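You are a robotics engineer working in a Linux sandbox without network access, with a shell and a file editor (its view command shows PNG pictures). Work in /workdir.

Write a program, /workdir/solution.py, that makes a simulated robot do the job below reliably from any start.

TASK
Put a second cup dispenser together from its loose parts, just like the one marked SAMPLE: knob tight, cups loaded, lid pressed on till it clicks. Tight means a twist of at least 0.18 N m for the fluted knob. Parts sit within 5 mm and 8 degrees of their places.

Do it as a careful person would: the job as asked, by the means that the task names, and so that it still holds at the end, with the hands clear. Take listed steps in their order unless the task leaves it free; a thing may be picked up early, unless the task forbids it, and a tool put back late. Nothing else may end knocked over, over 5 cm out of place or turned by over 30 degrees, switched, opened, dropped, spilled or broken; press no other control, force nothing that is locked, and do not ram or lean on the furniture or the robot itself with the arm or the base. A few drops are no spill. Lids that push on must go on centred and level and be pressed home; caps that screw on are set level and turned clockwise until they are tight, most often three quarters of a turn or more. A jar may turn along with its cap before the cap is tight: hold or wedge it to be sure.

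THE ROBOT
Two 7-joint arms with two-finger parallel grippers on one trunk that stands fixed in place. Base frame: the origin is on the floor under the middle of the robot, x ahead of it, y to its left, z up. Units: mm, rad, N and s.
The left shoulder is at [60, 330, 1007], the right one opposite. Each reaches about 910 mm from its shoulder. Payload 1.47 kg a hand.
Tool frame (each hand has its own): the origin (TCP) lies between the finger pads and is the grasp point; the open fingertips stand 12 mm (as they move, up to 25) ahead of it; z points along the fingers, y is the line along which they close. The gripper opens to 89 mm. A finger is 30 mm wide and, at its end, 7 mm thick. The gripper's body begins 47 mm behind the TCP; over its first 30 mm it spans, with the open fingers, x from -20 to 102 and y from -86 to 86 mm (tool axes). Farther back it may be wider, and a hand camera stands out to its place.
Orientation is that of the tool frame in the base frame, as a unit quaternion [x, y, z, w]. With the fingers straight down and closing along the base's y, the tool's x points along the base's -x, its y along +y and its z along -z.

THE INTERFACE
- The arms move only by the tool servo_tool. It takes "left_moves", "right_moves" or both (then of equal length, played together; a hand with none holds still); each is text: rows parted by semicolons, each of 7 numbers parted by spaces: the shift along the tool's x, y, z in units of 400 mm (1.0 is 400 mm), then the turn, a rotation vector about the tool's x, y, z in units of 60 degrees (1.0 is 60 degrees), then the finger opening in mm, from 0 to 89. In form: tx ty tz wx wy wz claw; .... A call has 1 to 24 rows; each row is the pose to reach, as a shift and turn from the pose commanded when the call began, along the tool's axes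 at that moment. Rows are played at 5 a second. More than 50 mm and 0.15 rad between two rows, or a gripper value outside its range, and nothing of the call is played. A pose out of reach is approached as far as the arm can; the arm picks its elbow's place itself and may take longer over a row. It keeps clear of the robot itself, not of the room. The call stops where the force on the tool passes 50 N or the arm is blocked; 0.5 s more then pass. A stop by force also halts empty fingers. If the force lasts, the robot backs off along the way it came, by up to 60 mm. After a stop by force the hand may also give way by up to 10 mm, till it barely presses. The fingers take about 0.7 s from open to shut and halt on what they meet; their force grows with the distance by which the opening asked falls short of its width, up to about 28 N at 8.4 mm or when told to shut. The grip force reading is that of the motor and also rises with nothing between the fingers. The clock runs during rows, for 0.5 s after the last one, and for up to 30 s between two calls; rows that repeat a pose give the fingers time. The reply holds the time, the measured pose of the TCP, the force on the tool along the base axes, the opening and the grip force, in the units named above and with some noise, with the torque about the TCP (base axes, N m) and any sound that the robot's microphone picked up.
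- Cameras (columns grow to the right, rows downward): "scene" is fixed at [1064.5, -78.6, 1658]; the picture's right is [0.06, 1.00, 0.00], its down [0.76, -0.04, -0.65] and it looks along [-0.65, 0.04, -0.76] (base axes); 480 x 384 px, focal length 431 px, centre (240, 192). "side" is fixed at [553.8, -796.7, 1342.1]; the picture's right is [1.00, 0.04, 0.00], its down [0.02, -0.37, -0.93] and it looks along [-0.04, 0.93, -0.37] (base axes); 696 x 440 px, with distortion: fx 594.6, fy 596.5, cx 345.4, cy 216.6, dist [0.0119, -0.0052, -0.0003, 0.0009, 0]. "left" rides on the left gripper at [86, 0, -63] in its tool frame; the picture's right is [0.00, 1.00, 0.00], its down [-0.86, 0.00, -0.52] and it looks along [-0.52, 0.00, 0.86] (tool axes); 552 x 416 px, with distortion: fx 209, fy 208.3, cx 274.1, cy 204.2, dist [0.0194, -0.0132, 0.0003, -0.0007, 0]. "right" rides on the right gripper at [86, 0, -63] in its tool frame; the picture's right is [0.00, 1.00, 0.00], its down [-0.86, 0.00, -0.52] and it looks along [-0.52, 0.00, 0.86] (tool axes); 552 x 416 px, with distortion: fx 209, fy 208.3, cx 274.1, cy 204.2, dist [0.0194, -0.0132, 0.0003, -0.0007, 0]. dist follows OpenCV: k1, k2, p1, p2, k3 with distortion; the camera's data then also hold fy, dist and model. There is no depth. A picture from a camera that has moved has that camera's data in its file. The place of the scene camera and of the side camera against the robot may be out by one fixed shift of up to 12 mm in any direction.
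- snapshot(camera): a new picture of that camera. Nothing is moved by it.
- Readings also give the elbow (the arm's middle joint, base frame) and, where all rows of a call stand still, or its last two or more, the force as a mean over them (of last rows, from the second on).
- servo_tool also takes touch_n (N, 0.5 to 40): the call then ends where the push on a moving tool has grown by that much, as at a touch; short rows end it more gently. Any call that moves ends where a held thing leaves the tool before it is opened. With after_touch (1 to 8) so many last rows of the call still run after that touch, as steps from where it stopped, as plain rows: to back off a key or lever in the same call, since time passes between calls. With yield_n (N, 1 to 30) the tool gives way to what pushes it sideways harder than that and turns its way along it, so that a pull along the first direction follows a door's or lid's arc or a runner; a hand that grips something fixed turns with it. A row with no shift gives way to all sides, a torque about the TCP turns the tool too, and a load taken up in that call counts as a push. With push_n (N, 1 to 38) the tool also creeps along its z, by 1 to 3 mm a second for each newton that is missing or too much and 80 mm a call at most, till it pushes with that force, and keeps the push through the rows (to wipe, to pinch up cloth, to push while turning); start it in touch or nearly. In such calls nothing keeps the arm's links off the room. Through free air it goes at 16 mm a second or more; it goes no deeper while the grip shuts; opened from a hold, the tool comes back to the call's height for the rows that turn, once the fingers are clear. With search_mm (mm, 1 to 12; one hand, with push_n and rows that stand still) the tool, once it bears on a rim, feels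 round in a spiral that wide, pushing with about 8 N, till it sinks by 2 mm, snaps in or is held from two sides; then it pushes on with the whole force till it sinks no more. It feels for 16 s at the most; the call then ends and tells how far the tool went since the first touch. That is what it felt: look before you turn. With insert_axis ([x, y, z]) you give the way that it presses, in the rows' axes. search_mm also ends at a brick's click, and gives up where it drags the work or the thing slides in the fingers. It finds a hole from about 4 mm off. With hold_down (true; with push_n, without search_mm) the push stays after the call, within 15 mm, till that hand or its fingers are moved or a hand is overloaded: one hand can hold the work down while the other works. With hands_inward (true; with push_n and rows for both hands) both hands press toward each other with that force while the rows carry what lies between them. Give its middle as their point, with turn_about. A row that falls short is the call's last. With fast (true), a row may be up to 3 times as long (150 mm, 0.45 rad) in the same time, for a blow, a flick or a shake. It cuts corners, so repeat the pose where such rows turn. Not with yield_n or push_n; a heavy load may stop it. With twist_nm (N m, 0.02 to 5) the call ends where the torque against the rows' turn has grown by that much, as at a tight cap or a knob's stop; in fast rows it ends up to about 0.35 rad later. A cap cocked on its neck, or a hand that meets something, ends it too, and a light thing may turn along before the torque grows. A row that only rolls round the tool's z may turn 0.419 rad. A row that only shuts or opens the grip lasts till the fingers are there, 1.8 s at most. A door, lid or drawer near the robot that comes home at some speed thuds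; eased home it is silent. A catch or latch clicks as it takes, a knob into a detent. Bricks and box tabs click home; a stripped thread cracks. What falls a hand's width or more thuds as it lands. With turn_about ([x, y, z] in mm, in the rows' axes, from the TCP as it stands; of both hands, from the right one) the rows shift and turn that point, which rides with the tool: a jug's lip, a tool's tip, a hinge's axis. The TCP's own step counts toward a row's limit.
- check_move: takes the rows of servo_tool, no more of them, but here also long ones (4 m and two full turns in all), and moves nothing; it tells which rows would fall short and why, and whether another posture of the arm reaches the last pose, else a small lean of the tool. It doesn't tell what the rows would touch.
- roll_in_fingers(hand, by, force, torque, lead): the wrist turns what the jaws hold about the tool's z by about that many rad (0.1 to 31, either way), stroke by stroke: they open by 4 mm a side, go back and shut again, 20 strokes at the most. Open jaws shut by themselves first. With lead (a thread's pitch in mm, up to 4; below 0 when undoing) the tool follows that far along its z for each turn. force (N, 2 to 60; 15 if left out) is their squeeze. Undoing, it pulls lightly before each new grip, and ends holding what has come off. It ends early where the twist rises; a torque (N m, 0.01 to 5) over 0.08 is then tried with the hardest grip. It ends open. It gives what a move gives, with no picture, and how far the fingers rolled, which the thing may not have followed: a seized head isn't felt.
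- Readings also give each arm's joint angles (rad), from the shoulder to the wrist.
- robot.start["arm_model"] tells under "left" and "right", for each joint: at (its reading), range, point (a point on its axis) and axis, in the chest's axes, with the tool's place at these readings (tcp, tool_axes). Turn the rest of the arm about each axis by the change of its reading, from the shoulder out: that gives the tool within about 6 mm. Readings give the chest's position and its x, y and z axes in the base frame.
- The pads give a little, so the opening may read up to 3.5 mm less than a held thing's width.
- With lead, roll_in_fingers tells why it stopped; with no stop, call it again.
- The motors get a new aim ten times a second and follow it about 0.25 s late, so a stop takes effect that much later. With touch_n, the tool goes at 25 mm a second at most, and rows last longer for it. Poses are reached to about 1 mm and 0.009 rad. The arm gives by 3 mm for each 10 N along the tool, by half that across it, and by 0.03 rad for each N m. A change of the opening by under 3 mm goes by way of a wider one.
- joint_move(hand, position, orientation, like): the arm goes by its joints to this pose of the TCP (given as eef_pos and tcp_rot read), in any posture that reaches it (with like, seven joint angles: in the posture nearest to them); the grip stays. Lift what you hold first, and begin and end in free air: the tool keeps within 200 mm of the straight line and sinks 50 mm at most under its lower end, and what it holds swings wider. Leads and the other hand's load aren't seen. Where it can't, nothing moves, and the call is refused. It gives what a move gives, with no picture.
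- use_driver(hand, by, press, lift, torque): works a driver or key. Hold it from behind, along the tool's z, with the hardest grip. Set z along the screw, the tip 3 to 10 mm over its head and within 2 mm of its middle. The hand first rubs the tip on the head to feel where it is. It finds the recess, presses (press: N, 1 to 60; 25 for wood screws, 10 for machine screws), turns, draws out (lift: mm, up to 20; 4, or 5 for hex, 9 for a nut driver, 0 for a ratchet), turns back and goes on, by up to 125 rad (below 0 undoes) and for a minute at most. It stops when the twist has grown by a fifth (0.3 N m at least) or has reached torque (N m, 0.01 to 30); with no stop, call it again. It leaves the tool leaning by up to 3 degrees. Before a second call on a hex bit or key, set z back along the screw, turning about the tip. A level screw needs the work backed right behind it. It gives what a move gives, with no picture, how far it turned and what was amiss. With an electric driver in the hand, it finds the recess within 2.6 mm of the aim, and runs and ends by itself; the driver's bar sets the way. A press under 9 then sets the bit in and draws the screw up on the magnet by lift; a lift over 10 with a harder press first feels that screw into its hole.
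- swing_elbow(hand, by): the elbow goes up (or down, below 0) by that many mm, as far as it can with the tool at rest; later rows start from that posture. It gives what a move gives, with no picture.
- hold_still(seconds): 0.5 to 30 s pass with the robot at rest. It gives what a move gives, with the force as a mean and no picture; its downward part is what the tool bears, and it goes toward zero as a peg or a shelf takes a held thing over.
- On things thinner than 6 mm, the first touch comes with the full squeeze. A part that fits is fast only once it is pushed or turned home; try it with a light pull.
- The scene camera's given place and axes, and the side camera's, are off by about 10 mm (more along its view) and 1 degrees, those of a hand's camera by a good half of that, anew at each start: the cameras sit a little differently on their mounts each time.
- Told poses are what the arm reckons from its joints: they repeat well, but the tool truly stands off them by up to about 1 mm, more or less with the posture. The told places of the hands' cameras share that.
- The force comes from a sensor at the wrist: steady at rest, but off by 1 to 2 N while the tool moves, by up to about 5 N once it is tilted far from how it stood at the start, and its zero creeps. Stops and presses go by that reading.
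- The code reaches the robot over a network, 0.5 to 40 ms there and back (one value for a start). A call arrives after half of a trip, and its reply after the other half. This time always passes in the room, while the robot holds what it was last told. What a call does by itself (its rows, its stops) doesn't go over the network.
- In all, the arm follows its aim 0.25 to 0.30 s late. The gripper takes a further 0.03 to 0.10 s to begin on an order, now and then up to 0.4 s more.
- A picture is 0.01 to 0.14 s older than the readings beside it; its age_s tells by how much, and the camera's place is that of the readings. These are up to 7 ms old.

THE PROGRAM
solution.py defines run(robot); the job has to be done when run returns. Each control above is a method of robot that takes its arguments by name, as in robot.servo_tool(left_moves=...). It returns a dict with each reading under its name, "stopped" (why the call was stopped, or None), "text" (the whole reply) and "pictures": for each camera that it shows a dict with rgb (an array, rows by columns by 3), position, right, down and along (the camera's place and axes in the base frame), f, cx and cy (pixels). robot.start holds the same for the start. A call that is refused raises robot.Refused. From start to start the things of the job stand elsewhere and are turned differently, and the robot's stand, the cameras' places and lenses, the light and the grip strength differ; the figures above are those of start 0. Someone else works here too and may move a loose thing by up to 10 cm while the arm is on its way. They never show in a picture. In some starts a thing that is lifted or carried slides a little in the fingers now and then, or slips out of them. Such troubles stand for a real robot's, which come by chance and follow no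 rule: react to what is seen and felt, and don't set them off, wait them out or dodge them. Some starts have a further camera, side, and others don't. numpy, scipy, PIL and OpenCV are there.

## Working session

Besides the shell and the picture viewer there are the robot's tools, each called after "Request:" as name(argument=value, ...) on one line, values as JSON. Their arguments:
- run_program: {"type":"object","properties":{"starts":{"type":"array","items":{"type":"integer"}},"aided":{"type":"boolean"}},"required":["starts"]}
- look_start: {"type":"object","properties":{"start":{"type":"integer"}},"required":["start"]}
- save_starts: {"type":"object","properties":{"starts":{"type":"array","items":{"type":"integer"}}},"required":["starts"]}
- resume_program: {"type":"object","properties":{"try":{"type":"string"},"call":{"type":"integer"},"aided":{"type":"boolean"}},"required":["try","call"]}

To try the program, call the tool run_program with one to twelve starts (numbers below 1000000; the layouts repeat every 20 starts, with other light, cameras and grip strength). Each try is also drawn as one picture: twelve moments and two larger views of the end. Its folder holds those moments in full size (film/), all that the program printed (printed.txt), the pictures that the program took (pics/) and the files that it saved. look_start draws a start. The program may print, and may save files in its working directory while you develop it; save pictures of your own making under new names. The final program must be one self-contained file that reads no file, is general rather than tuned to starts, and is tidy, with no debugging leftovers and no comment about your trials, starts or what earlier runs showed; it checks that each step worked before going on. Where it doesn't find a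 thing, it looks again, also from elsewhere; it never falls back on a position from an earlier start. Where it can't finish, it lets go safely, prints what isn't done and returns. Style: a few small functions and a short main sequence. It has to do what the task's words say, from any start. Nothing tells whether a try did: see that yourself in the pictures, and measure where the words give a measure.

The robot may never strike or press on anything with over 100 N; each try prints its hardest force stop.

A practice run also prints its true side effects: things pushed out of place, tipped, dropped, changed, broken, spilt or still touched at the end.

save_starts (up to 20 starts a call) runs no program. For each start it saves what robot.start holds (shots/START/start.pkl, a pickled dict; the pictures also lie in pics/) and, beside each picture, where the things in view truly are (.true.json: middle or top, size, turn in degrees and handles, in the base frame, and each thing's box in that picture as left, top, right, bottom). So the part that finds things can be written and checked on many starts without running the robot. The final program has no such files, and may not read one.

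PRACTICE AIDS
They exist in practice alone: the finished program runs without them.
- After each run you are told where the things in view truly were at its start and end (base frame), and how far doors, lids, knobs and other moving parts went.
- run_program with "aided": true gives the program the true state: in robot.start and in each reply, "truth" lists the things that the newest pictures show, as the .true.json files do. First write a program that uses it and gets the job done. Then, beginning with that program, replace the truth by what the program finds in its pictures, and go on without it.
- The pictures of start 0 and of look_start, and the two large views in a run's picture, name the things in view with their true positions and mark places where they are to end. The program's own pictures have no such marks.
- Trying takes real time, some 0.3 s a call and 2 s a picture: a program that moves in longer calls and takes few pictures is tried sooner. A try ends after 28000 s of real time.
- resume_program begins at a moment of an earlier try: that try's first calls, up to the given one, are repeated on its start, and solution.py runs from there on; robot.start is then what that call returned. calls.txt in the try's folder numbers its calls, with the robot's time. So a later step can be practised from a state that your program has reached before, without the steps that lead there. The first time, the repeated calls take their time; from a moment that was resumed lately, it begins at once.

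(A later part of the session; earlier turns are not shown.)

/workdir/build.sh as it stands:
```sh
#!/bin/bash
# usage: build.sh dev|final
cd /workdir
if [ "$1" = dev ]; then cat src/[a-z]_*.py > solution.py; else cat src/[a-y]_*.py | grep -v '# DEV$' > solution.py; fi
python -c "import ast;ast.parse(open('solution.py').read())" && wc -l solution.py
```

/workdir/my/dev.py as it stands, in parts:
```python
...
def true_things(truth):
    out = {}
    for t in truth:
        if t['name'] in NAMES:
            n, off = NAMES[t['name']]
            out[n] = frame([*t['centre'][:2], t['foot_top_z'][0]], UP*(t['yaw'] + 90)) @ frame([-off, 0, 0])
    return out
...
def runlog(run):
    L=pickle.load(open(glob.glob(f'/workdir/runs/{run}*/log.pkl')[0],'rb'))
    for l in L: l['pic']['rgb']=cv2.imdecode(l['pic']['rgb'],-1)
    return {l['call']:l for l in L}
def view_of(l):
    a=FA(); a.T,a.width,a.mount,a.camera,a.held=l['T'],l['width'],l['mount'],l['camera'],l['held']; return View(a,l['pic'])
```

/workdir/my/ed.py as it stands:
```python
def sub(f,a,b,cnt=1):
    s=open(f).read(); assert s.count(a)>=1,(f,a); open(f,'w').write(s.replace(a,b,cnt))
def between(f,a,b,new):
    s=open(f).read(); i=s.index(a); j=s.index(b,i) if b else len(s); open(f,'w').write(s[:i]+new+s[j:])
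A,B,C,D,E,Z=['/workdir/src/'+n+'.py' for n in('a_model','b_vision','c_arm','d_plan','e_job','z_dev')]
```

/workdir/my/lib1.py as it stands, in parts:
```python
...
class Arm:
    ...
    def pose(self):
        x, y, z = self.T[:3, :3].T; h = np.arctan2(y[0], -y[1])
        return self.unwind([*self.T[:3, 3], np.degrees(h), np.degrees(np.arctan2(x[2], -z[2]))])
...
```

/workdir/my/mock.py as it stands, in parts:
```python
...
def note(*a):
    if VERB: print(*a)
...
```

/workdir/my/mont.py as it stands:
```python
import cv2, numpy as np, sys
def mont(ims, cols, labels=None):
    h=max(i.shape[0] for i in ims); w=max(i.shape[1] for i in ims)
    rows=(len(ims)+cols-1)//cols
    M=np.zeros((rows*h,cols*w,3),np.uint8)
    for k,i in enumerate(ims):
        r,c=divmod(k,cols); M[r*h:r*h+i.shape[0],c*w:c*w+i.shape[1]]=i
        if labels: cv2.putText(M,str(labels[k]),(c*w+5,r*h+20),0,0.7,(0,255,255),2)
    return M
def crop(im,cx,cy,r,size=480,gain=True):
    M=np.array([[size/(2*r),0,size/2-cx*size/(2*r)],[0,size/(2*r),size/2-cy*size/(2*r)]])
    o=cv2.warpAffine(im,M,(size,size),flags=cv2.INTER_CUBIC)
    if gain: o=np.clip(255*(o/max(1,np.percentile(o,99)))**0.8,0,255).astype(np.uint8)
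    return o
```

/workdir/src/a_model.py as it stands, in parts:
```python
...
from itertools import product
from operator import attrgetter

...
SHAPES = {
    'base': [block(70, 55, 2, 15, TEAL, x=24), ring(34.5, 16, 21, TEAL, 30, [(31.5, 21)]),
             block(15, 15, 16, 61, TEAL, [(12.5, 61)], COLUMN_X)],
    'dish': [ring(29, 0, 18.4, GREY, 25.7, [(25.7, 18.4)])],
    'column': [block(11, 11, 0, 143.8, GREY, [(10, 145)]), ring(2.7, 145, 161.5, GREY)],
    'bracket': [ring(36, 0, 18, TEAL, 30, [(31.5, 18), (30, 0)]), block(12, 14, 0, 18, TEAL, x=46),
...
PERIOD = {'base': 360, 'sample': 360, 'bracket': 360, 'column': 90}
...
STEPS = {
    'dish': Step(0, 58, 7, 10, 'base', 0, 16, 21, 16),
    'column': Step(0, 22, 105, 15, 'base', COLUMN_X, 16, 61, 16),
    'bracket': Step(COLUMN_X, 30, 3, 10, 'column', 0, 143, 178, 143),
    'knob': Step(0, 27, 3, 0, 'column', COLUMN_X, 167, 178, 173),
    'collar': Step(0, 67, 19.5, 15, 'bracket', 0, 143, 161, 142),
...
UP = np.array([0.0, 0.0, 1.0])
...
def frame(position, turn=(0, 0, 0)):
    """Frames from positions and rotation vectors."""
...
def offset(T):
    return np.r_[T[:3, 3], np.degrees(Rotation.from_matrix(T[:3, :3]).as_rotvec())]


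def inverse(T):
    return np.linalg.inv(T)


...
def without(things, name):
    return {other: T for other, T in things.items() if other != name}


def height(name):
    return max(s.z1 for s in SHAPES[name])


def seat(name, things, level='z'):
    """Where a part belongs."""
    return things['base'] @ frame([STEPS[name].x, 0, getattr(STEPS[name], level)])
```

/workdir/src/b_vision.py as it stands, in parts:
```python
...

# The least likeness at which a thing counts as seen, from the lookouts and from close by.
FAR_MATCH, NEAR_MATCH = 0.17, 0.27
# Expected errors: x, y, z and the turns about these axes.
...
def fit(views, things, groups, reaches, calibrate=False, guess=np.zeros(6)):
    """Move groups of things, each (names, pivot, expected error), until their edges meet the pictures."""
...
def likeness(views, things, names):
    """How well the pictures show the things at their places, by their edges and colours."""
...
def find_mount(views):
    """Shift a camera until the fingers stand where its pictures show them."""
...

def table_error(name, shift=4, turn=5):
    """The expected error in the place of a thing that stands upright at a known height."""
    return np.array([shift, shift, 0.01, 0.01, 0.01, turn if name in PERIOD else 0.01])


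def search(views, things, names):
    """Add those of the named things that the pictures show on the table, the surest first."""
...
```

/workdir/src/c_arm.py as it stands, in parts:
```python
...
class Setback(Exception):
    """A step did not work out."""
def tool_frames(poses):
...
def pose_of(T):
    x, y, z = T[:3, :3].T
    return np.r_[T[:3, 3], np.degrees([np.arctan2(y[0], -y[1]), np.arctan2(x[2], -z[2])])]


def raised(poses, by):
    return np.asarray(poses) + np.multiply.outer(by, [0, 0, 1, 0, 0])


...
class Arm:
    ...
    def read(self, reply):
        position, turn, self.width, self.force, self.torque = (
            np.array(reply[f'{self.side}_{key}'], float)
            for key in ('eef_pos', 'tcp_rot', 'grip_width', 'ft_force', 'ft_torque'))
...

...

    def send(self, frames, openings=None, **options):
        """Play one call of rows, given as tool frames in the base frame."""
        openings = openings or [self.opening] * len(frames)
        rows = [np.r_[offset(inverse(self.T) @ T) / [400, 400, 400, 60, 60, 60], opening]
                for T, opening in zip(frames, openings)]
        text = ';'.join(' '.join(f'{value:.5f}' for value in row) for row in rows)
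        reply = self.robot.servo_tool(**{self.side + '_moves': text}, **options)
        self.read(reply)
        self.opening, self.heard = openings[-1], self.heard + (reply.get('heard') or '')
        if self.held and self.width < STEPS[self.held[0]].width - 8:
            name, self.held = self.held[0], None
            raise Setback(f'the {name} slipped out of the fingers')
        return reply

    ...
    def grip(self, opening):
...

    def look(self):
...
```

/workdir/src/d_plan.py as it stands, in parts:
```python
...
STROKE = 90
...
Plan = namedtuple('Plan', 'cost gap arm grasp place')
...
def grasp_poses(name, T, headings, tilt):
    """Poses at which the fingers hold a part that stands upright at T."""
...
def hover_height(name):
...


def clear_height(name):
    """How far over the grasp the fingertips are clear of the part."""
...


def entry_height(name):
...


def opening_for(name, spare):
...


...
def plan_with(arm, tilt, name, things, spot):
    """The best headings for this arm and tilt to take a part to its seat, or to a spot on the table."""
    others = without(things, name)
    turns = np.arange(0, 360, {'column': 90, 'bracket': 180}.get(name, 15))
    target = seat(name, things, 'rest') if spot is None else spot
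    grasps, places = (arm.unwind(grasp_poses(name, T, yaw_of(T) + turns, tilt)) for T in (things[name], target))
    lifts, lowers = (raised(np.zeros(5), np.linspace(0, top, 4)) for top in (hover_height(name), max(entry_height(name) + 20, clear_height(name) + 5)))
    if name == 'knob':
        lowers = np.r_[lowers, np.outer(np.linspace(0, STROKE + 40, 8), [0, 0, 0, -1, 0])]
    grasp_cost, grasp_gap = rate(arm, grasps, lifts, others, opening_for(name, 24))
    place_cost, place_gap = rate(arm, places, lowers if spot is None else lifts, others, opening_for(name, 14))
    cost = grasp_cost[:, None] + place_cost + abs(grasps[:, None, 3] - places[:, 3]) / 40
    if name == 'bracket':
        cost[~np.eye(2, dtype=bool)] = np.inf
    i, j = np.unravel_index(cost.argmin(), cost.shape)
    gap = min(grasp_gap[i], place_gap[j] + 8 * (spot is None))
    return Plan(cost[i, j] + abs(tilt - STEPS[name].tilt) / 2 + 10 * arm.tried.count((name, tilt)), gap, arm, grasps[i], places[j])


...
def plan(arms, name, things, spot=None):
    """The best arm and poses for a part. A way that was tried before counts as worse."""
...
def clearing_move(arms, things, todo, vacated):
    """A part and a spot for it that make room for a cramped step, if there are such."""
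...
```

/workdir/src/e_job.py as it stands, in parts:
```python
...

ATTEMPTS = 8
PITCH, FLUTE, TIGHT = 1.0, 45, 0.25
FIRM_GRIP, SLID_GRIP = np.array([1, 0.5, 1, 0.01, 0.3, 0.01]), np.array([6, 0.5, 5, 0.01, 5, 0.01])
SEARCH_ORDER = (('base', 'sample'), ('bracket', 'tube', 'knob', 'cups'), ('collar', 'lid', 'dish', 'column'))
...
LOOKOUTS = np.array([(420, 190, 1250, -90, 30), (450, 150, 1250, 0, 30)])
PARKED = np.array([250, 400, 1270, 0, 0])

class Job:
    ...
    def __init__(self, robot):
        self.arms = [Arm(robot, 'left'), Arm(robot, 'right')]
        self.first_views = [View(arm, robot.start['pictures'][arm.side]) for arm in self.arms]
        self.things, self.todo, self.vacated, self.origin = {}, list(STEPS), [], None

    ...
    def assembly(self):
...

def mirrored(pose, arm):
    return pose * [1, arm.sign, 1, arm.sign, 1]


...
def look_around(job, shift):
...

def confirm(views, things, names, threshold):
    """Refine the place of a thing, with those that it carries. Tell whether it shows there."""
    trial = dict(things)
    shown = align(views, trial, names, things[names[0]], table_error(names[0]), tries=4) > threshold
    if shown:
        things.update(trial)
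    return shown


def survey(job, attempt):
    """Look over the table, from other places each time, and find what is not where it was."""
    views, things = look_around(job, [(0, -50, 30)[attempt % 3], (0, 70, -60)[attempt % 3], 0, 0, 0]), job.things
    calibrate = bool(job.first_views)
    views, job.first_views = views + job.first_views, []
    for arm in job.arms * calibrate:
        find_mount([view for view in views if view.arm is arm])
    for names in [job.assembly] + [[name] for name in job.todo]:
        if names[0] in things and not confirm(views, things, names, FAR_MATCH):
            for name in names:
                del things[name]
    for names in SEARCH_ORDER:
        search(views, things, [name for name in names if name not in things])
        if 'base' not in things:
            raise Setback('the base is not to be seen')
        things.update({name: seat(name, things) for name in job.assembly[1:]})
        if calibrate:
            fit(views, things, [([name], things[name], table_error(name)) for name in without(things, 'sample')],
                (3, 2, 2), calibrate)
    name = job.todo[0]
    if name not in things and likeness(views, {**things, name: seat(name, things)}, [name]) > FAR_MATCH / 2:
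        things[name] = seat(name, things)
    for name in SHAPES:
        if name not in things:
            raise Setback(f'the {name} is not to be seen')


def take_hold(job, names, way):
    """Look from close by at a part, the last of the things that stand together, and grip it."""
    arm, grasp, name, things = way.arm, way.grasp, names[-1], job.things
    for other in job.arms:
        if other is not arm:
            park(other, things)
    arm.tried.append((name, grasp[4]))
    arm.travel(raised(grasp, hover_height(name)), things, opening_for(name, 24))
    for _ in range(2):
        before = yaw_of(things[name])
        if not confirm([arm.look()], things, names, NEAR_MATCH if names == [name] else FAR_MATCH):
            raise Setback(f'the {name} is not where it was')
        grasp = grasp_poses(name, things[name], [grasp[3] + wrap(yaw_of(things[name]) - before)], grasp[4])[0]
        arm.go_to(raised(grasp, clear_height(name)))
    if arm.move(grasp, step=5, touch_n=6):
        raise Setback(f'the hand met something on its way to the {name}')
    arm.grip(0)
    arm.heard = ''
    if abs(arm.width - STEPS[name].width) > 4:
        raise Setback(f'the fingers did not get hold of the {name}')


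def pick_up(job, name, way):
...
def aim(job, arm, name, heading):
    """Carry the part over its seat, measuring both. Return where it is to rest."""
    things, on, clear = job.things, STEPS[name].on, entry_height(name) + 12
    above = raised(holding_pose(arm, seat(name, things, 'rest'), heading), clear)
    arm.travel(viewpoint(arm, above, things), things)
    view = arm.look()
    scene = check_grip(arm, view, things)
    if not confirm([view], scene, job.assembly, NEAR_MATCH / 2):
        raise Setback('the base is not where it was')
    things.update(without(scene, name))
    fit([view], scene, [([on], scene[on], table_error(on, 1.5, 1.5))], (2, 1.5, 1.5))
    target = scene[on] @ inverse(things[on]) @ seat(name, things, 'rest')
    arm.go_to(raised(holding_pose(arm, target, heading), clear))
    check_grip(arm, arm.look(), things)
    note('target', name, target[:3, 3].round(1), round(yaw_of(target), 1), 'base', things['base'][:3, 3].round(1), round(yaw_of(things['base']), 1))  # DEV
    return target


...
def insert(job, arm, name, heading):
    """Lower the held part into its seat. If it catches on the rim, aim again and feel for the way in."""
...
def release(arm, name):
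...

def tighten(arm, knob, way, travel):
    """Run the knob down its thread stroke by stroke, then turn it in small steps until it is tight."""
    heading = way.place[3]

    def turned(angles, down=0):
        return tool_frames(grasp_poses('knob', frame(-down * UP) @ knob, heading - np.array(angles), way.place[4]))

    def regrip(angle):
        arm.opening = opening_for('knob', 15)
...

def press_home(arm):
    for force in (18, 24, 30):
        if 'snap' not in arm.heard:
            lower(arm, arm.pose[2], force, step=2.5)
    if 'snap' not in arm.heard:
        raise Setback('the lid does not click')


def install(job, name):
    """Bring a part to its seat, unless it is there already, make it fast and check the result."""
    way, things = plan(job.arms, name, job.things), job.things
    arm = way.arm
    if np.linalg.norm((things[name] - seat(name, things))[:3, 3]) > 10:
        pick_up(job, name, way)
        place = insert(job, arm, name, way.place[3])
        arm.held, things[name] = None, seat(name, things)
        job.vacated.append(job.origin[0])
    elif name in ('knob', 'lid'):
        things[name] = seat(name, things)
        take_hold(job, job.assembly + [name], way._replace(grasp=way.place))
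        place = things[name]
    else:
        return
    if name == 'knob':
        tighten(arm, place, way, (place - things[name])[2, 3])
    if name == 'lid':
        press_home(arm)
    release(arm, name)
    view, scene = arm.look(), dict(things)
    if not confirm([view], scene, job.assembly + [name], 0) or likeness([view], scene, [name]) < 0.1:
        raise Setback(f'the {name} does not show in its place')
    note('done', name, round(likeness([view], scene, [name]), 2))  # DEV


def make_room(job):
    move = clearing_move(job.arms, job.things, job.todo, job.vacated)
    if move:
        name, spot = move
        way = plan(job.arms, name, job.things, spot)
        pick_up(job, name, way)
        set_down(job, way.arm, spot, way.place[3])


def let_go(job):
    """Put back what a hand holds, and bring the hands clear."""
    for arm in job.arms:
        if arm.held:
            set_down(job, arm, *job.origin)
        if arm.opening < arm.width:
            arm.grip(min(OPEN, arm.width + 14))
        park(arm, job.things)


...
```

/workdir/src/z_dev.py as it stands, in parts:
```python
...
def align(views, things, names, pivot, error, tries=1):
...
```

```bash
cd /workdir && cat > /tmp/e.py <<'EOF'
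exec(open('my/ed.py').read())
sub(B,"FAR_MATCH, NEAR_MATCH = 0.17, 0.27","FAR_MATCH, NEAR_MATCH, CLEAR_MATCH = 0.17, 0.22, 0.3")
sub(B,"# The least likeness at which a thing counts as seen, from the lookouts and from close by.","# The least likeness at which a thing counts as seen: from the lookouts, from close by, and beyond doubt.")
sub(E,"ATTEMPTS = 8\nPITCH, FLUTE, TIGHT = 1.0, 45, 0.25\n","""ATTEMPTS = 10
# The knob: its thread's pitch, the angle between two lobes, its width at most when each pad lies on
# two lobes, and the twist to give it in N m.
PITCH, FLUTE, FLAT_WIDTH, TIGHT = 1.0, 45, 27.0, 0.25
""")
between(E,"        self.things, self.todo, self.vacated","def mirrored",'''        self.things, self.vacated, self.origin = {}, [], None
        self.todo, self.assembly, self.not_fast = list(STEPS), ['base'], {'knob', 'lid'}


''')
between(E,"def confirm(","def take_hold",'''def confirm(views, things, names, threshold):
    """Refine the place of a thing, with those that it carries. Tell whether it shows there."""
    name, fits = names[0], []
    for spread in (1, 3):
        trial = dict(things)
        fits.append((align(views, trial, names, things[name], table_error(name, spread), tries=4), trial))
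        if fits[-1][0] > CLEAR_MATCH:
            break
    score, trial = max(fits, key=itemgetter(0))
    if score > threshold:
        things.update(trial)
    return score > threshold


def is_seated(views, things, name, expected):
    """Whether a part shows better in its seat than on the table, with some credit if it was put there."""
    on_table = likeness(views, things, [name]) if name in things else FAR_MATCH
    return likeness(views, {**things, name: seat(name, things)}, [name]) + FAR_MATCH * expected > on_table


def survey(job, attempt):
    """Look over the table, from other places each time, and find what is not where it was."""
    views = look_around(job, LOOKOUT_SHIFTS[attempt % len(LOOKOUT_SHIFTS)])
    things, current, calibrate = job.things, job.todo[0], bool(job.first_views)
    views, job.first_views = views + job.first_views, []
    for arm in job.arms * calibrate:
        find_mount([view for view in views if view.arm is arm])
    built = [name for name in job.assembly if name != current]
    if current in job.assembly:
        things.pop(current, None)
    for names in [built] + [[name] for name in job.todo]:
        if names[0] in things and not confirm(views, things, names, FAR_MATCH):
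            for name in names:
                del things[name]
    for names in SEARCH_ORDER:
        search(views, things, [name for name in names if name not in things])
        if 'base' not in things:
            raise Setback('the base is not to be seen')
        things.update({name: seat(name, things) for name in built[1:]})
        if calibrate:
            groups = [([name], things[name], table_error(name)) for name in without(things, 'sample')]
            fit(views, things, groups, (3, 2, 2), calibrate)
    job.assembly = built + [current] * is_seated(views, things, current, current in job.assembly)
    things.update({name: seat(name, things) for name in job.assembly[1:]})
    for name in SHAPES:
        if name not in things:
            raise Setback(f'the {name} is not to be seen')


''')
sub(E,"PARKED =","LOOKOUT_SHIFTS = np.array([(0, 0, 0, 0, 0), (-50, 70, 0, 0, 0), (30, -60, 0, 0, 0)])\nPARKED =")
sub(A,"from operator import attrgetter","from operator import attrgetter, itemgetter")
sub(B,'''def table_error(name, shift=4, turn=5):
    """The expected error in the place of a thing that stands upright at a known height."""
    return np.array([shift, shift, 0.01, 0.01, 0.01, turn if name in PERIOD else 0.01])''','''def table_error(name, spread=1.0):
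    """The expected error in the place of a thing that stands upright at a known height."""
    return np.array([4 * spread, 4 * spread, 0.01, 0.01, 0.01, 5 * spread if name in PERIOD else 0.01])''')
sub(E,"table_error(on, 1.5, 1.5)","table_error(on, 0.35)")
sub(E,"names, NEAR_MATCH if names == [name] else FAR_MATCH):","names, NEAR_MATCH):")
sub(E,"job.assembly, NEAR_MATCH / 2):","job.assembly, NEAR_MATCH):")
between(E,"def tighten(","def press_home",'''def turn_knob(arm, grasp, angles, press=0, opening=0, **options):
    """Turn the hand clockwise about the stud from a grasp (knob, heading, tilt), pressing down by so many mm."""
    knob, heading, tilt = grasp
    arm.opening = opening
    poses = grasp_poses('knob', knob, heading - np.array(angles), tilt)
    return arm.send(tool_frames(raised(poses, -press)), **options)['stopped']


def regrip(arm, grasp, angle):
    """Take the knob anew at this angle. Return the twist that the open hand reads."""
    turned, opening = grasp[1] - arm.pose[3], opening_for('knob', 15)
    turn_knob(arm, grasp, np.r_[turned, np.linspace(turned, angle, 6)[:-1], angle], 0, opening, fast=True)
    free = arm.torque[2]
    turn_knob(arm, grasp, [angle] * 2, 0, opening)
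    arm.grip(0)
    if abs(arm.width - STEPS['knob'].width) > 4:
        raise Setback('the knob is not on its stud')
    return free


def pull_tight(arm, grasp):
    """Turn the knob on in small steps, holding the dispenser down by it. Tell whether it came tight."""
    start = (grasp[1] - arm.pose[3]) % FLUTE
    free, highest = regrip(arm, grasp, start), 0
    for angle in start + np.arange(0, 80, 3):
        turn_knob(arm, grasp, [angle] * 3, press=9)
        twist = arm.torque[2] - free
        highest = max(highest, twist)
        if twist > TIGHT or highest > max(0.22, twist + 0.02):
            break
    note('tight', round(highest, 2))  # DEV
    return highest > 0.22


def tighten(arm, knob, way, bottom):
    """Run the knob down its thread stroke by stroke until it is tight."""
    for _ in range(40):
        grasp = knob, *way.place[3:]
        regrip(arm, grasp, 0)
        sweep = STROKE - FLUTE / 3 * (arm.width > FLAT_WIDTH)
        if turn_knob(arm, grasp, np.linspace(0, sweep, 13)[1:], press=3, twist_nm=0.12) and pull_tight(arm, grasp):
            return
        knob = frame(-UP * np.clip(knob[2, 3] - bottom, 0, PITCH * sweep / 360)) @ knob
    raise Setback('the knob does not come tight')


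''')
between(E,"def install(","def make_room",'''def install(job, name):
    """Bring a part to its seat, make it fast and check the result. What is done already is left out."""
    way, things = plan(job.arms, name, job.things), job.things
    arm = way.arm
    if name not in job.assembly:
        pick_up(job, name, way)
        place = insert(job, arm, name, way.place[3])
        arm.held, things[name] = None, seat(name, things)
        job.assembly.append(name)
        job.vacated.append(job.origin[0])
    elif name in job.not_fast:
        take_hold(job, job.assembly, way._replace(grasp=way.place))
        place = seat(name, things, 'rest')
    else:
        return
    if name == 'knob':
        tighten(arm, place, way, things[name][2, 3])
    if name == 'lid':
        press_home(arm)
    job.not_fast.discard(name)
    release(arm, name)
    view, scene = arm.look(), things if name == 'knob' else dict(things)
    if not confirm([view], scene, job.assembly, FAR_MATCH) or likeness([view], scene, [name]) < 0.1:
        raise Setback(f'the {name} does not show in its place')
    note('done', name, round(likeness([view], scene, [name]), 2))  # DEV


''')
sub(E,'''def make_room(job):
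    move = clearing_move(job.arms, job.things, job.todo, job.vacated)
''','''def make_room(job):
    loose = [name for name in job.todo if name not in job.assembly]
    move = clearing_move(job.arms, job.things, loose, job.vacated)
''')
sub(E,"if arm.opening < arm.width:","if not arm.opening:")
EOF
python /tmp/e.py; sed -n '/^def tighten/,/^def press/p' src/e_job.py
```

```text
def tighten(arm, knob, way, bottom):
    """Run the knob down its thread stroke by stroke until it is tight."""
    for _ in range(40):
        grasp = knob, *way.place[3:]
        regrip(arm, grasp, 0)
        sweep = STROKE - FLUTE / 3 * (arm.width > FLAT_WIDTH)
        if turn_knob(arm, grasp, np.linspace(0, sweep, 13)[1:], press=3, twist_nm=0.12) and pull_tight(arm, grasp):
            return
        knob = frame(-UP * np.clip(knob[2, 3] - bottom, 0, PITCH * sweep / 360)) @ knob
    raise Setback('the knob does not come tight')


def press_home(arm):
```

```bash
cd /workdir && cat > /tmp/e.py <<'EOF'
exec(open('my/ed.py').read())
between(E,"def turn_knob(","def press_home",'''def knob_frames(grasp, angles, press=0):
    """Tool frames turned clockwise about the stud from a grasp (knob, heading, tilt), and lowered by press."""
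    knob, heading, tilt = grasp
    return tool_frames(raised(grasp_poses('knob', knob, heading - np.array(angles), tilt), -press))


def regrip(arm, grasp, angle):
    """Take the knob anew at this angle. Return the twist that the open hand reads."""
    arm.grip(opening_for('knob', 15))
    arm.send(knob_frames(grasp, np.linspace(grasp[1] - arm.pose[3], angle, 6)[1:]), fast=True)
    free = arm.torque[2]
    arm.send(knob_frames(grasp, [angle] * 3), [arm.opening, arm.opening, 0])
    if abs(arm.width - STEPS['knob'].width) > 4:
        raise Setback('the knob is not on its stud')
    return free


def pull_tight(arm, grasp, press=5):
    """Turn the knob on in small steps, holding the dispenser down by it. Tell whether it came tight."""
    start = (grasp[1] - arm.pose[3]) % FLUTE
    free, highest = regrip(arm, grasp, start), 0
    frames = knob_frames(grasp, start + np.arange(0, 80, 3), press)
    for before, T in zip([arm.T, *frames], frames):
        arm.send([T] * 3, start=before)
        twist = arm.torque[2] - free
        highest = max(highest, twist)
        if twist > TIGHT or highest > max(ENOUGH, twist + 0.02):
            break
    arm.send([frame(press * UP) @ arm.T])
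    note('tight', round(highest, 2))  # DEV
    return highest > ENOUGH


def tighten(arm, knob, way, bottom):
    """Run the knob down its thread stroke by stroke until it is tight."""
    for _ in range(40):
        grasp = knob, *way.place[3:]
        regrip(arm, grasp, 0)
        sweep = STROKE - FLUTE / 3 * (arm.width > FLAT_WIDTH)
        stroke = knob_frames(grasp, np.linspace(0, sweep, 13)[1:], press=2)
        if arm.send(stroke, twist_nm=0.12)['stopped'] and pull_tight(arm, grasp):
            return
        knob = frame(-UP * np.clip(knob[2, 3] - bottom, 0, PITCH * sweep / 360)) @ knob
    raise Setback('the knob does not come tight')


''')
between(E,"# The knob: its","FIRM_GRIP",'''# The knob's thread pitch, the angle between its lobes, and its width at most with each pad on two lobes.
PITCH, FLUTE, FLAT_WIDTH = 1.0, 45, 27.0
# The twist in N m that the knob is to get, and the least that is accepted.
TIGHT, ENOUGH = 0.25, 0.22
''')
sub(C,'''    def send(self, frames, openings=None, **options):
        """Play one call of rows, given as tool frames in the base frame."""
        openings = openings or [self.opening] * len(frames)
        rows = [np.r_[offset(inverse(self.T) @ T) / [400, 400, 400, 60, 60, 60], opening]''','''    def send(self, frames, openings=None, start=None, **options):
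        """Play one call of rows, given as tool frames. Under load, give the frame last asked for as start."""
        openings, start = openings or [self.opening] * len(frames), self.T if start is None else start
        rows = [np.r_[offset(inverse(start) @ T) / [400, 400, 400, 60, 60, 60], opening]''')
sub(D,"    lifts, lowers = (raised(np.zeros(5), np.linspace(0, top, 4)) for top in (hover_height(name), max(entry_height(name) + 20, clear_height(name) + 5)))\n",
"    tops = hover_height(name), max(entry_height(name) + 20, clear_height(name) + 5)\n    lifts, lowers = (raised(np.zeros(5), np.linspace(0, top, 4)) for top in tops)\n")
sub(D,"    return Plan(cost[i, j] + abs(tilt - STEPS[name].tilt) / 2 + 10 * arm.tried.count((name, tilt)), gap, arm, grasps[i], places[j])",
"    extra = abs(tilt - STEPS[name].tilt) / 2 + 10 * arm.tried.count((name, tilt))\n    return Plan(cost[i, j] + extra, gap, arm, grasps[i], places[j])")
EOF
python /tmp/e.py; export OMP_NUM_THREADS=1 OPENBLAS_NUM_THREADS=1; python my/mock.py 3 && cat > my/t24.py <<'EOF'
# far-view likeness of the current part in its seat (absent or present) and of seated parts, from logged surveys
exec(open('my/dev.py').read())
for run in sys.argv[1:]:
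    L=list(runlog(run).values()); idx=[i for i,l in enumerate(L) if abs(l['T'][2,3]-1250)<3 and l['cam']=='left' and pose_of(l['T'])[3]<-80]
    for i in idx[1:]:
        V=[view_of(l) for l in L[i:i+4]]; tr={}
        for l in L[i:i+4]: tr.update(true_things(l['truth']))
        todo=L[i]['todo']
        if 'base' not in tr: continue
        out=[]
        for n in STEPS:
            if n in todo[1:]: continue
            seated=n in tr and np.linalg.norm((tr[n]-seat(n,tr))[:3,3])<8
            out.append(f"{n}{'+' if seated else '-'}{likeness(V,{**tr,n:seat(n,tr)},[n]):.2f}")
        print(run,L[i]['call'],*out)
EOF
python my/t24.py 015_start47 015_start49 015_start51 015_start53 015_start54 012_start43 013_start4{0,1,2,4}
```

```text
The dispenser is assembled.
3 dis r10 g16 | col l0 g25 | bra r10 g19 | kno l10 g19 | col r20 g18 | tub r30 g22 | cup r30 g28 | lid l20 g20 
   gaps {'dish': -3, 'column': -3, 'bracket': -3, 'knob': 2, 'collar': -3, 'tube': -3, 'cups': -3, 'lid': -3, 'end': 30} calls 224 rows 1319 cpu 28 []
015_start47 168 dish+0.38 column+0.29 bracket+0.42 knob+0.47 collar-0.11
015_start49 58 dish+0.34 column-0.02
015_start51 21 dish-0.02
015_start51 217 dish+0.35 column+0.42 bracket+0.37 knob+0.29 collar-0.09
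015_start53 206 dish+0.34 column+0.32 bracket+0.47 knob+0.33
015_start54 56 dish+0.36 column+0.54 bracket-0.00
012_start43 277 dish+0.32 column+0.46 bracket+0.30 knob+0.42 collar+0.45 tube+0.36 cups+0.12 lid-0.05
013_start40 72 dish+0.38 column+0.42 bracket-0.00
013_start40 140 dish+0.32 column+0.20 bracket+0.39 knob+0.18
013_start41 110 dish+0.37 column+0.42 bracket+0.40 knob+0.09
013_start41 194 dish+0.26 column+0.33 bracket+0.28 knob+0.16 collar+0.27 tube+0.11 cups+0.16 lid-0.06
013_start41 208 dish+0.32 column+0.33 bracket+0.31 knob+0.05 collar+0.29 tube+0.12 cups+0.18 lid-0.04
013_start41 221 dish+0.34 column+0.41 bracket+0.31 knob+0.08 collar+0.31 tube+0.11 cups+0.24 lid-0.03
013_start41 235 dish+0.20 column+0.29 bracket+0.28 knob+0.13 collar+0.24 tube+0.10 cups+0.17 lid-0.06
013_start41 248 dish+0.32 column+0.29 bracket+0.31 knob+0.04 collar+0.30 tube+0.12 cups+0.18 lid-0.04
013_start41 262 dish+0.37 column+0.39 bracket+0.33 knob+0.08 collar+0.34 tube+0.11 cups+0.21 lid-0.03
013_start42 119 dish+0.36 column+0.47 bracket+0.45 knob+0.14
013_start42 134 dish+0.35 column+0.23 bracket+0.42 knob+0.11
013_start42 150 dish+0.33 column+0.25 bracket+0.48 knob+0.10
013_start42 166 dish+0.37 column+0.51 bracket+0.47 knob+0.14
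013_start42 182 dish+0.30 column+0.19 bracket+0.41 knob+0.10
013_start42 197 dish+0.35 column+0.30 bracket+0.49 knob+0.10
013_start42 212 dish+0.38 column+0.46 bracket+0.48 knob+0.10
013_start44 107 dish+0.38 column+0.37 bracket+0.31 knob+0.08
013_start44 120 dish+0.33 column+0.29 bracket+0.28 knob+0.18
013_start44 135 dish+0.35 column+0.50 bracket+0.36 knob+0.07
013_start44 148 dish+0.36 column+0.29 bracket+0.26 knob+0.07
013_start44 161 dish+0.35 column+0.31 bracket+0.31 knob+0.14
013_start44 176 dish+0.33 column+0.49 bracket+0.35 knob+0.07
013_start44 189 dish+0.39 column+0.32 bracket+0.29 knob+0.08
```

```bash
cd /workdir && ./build.sh dev
```

```text
1184 solution.py
```

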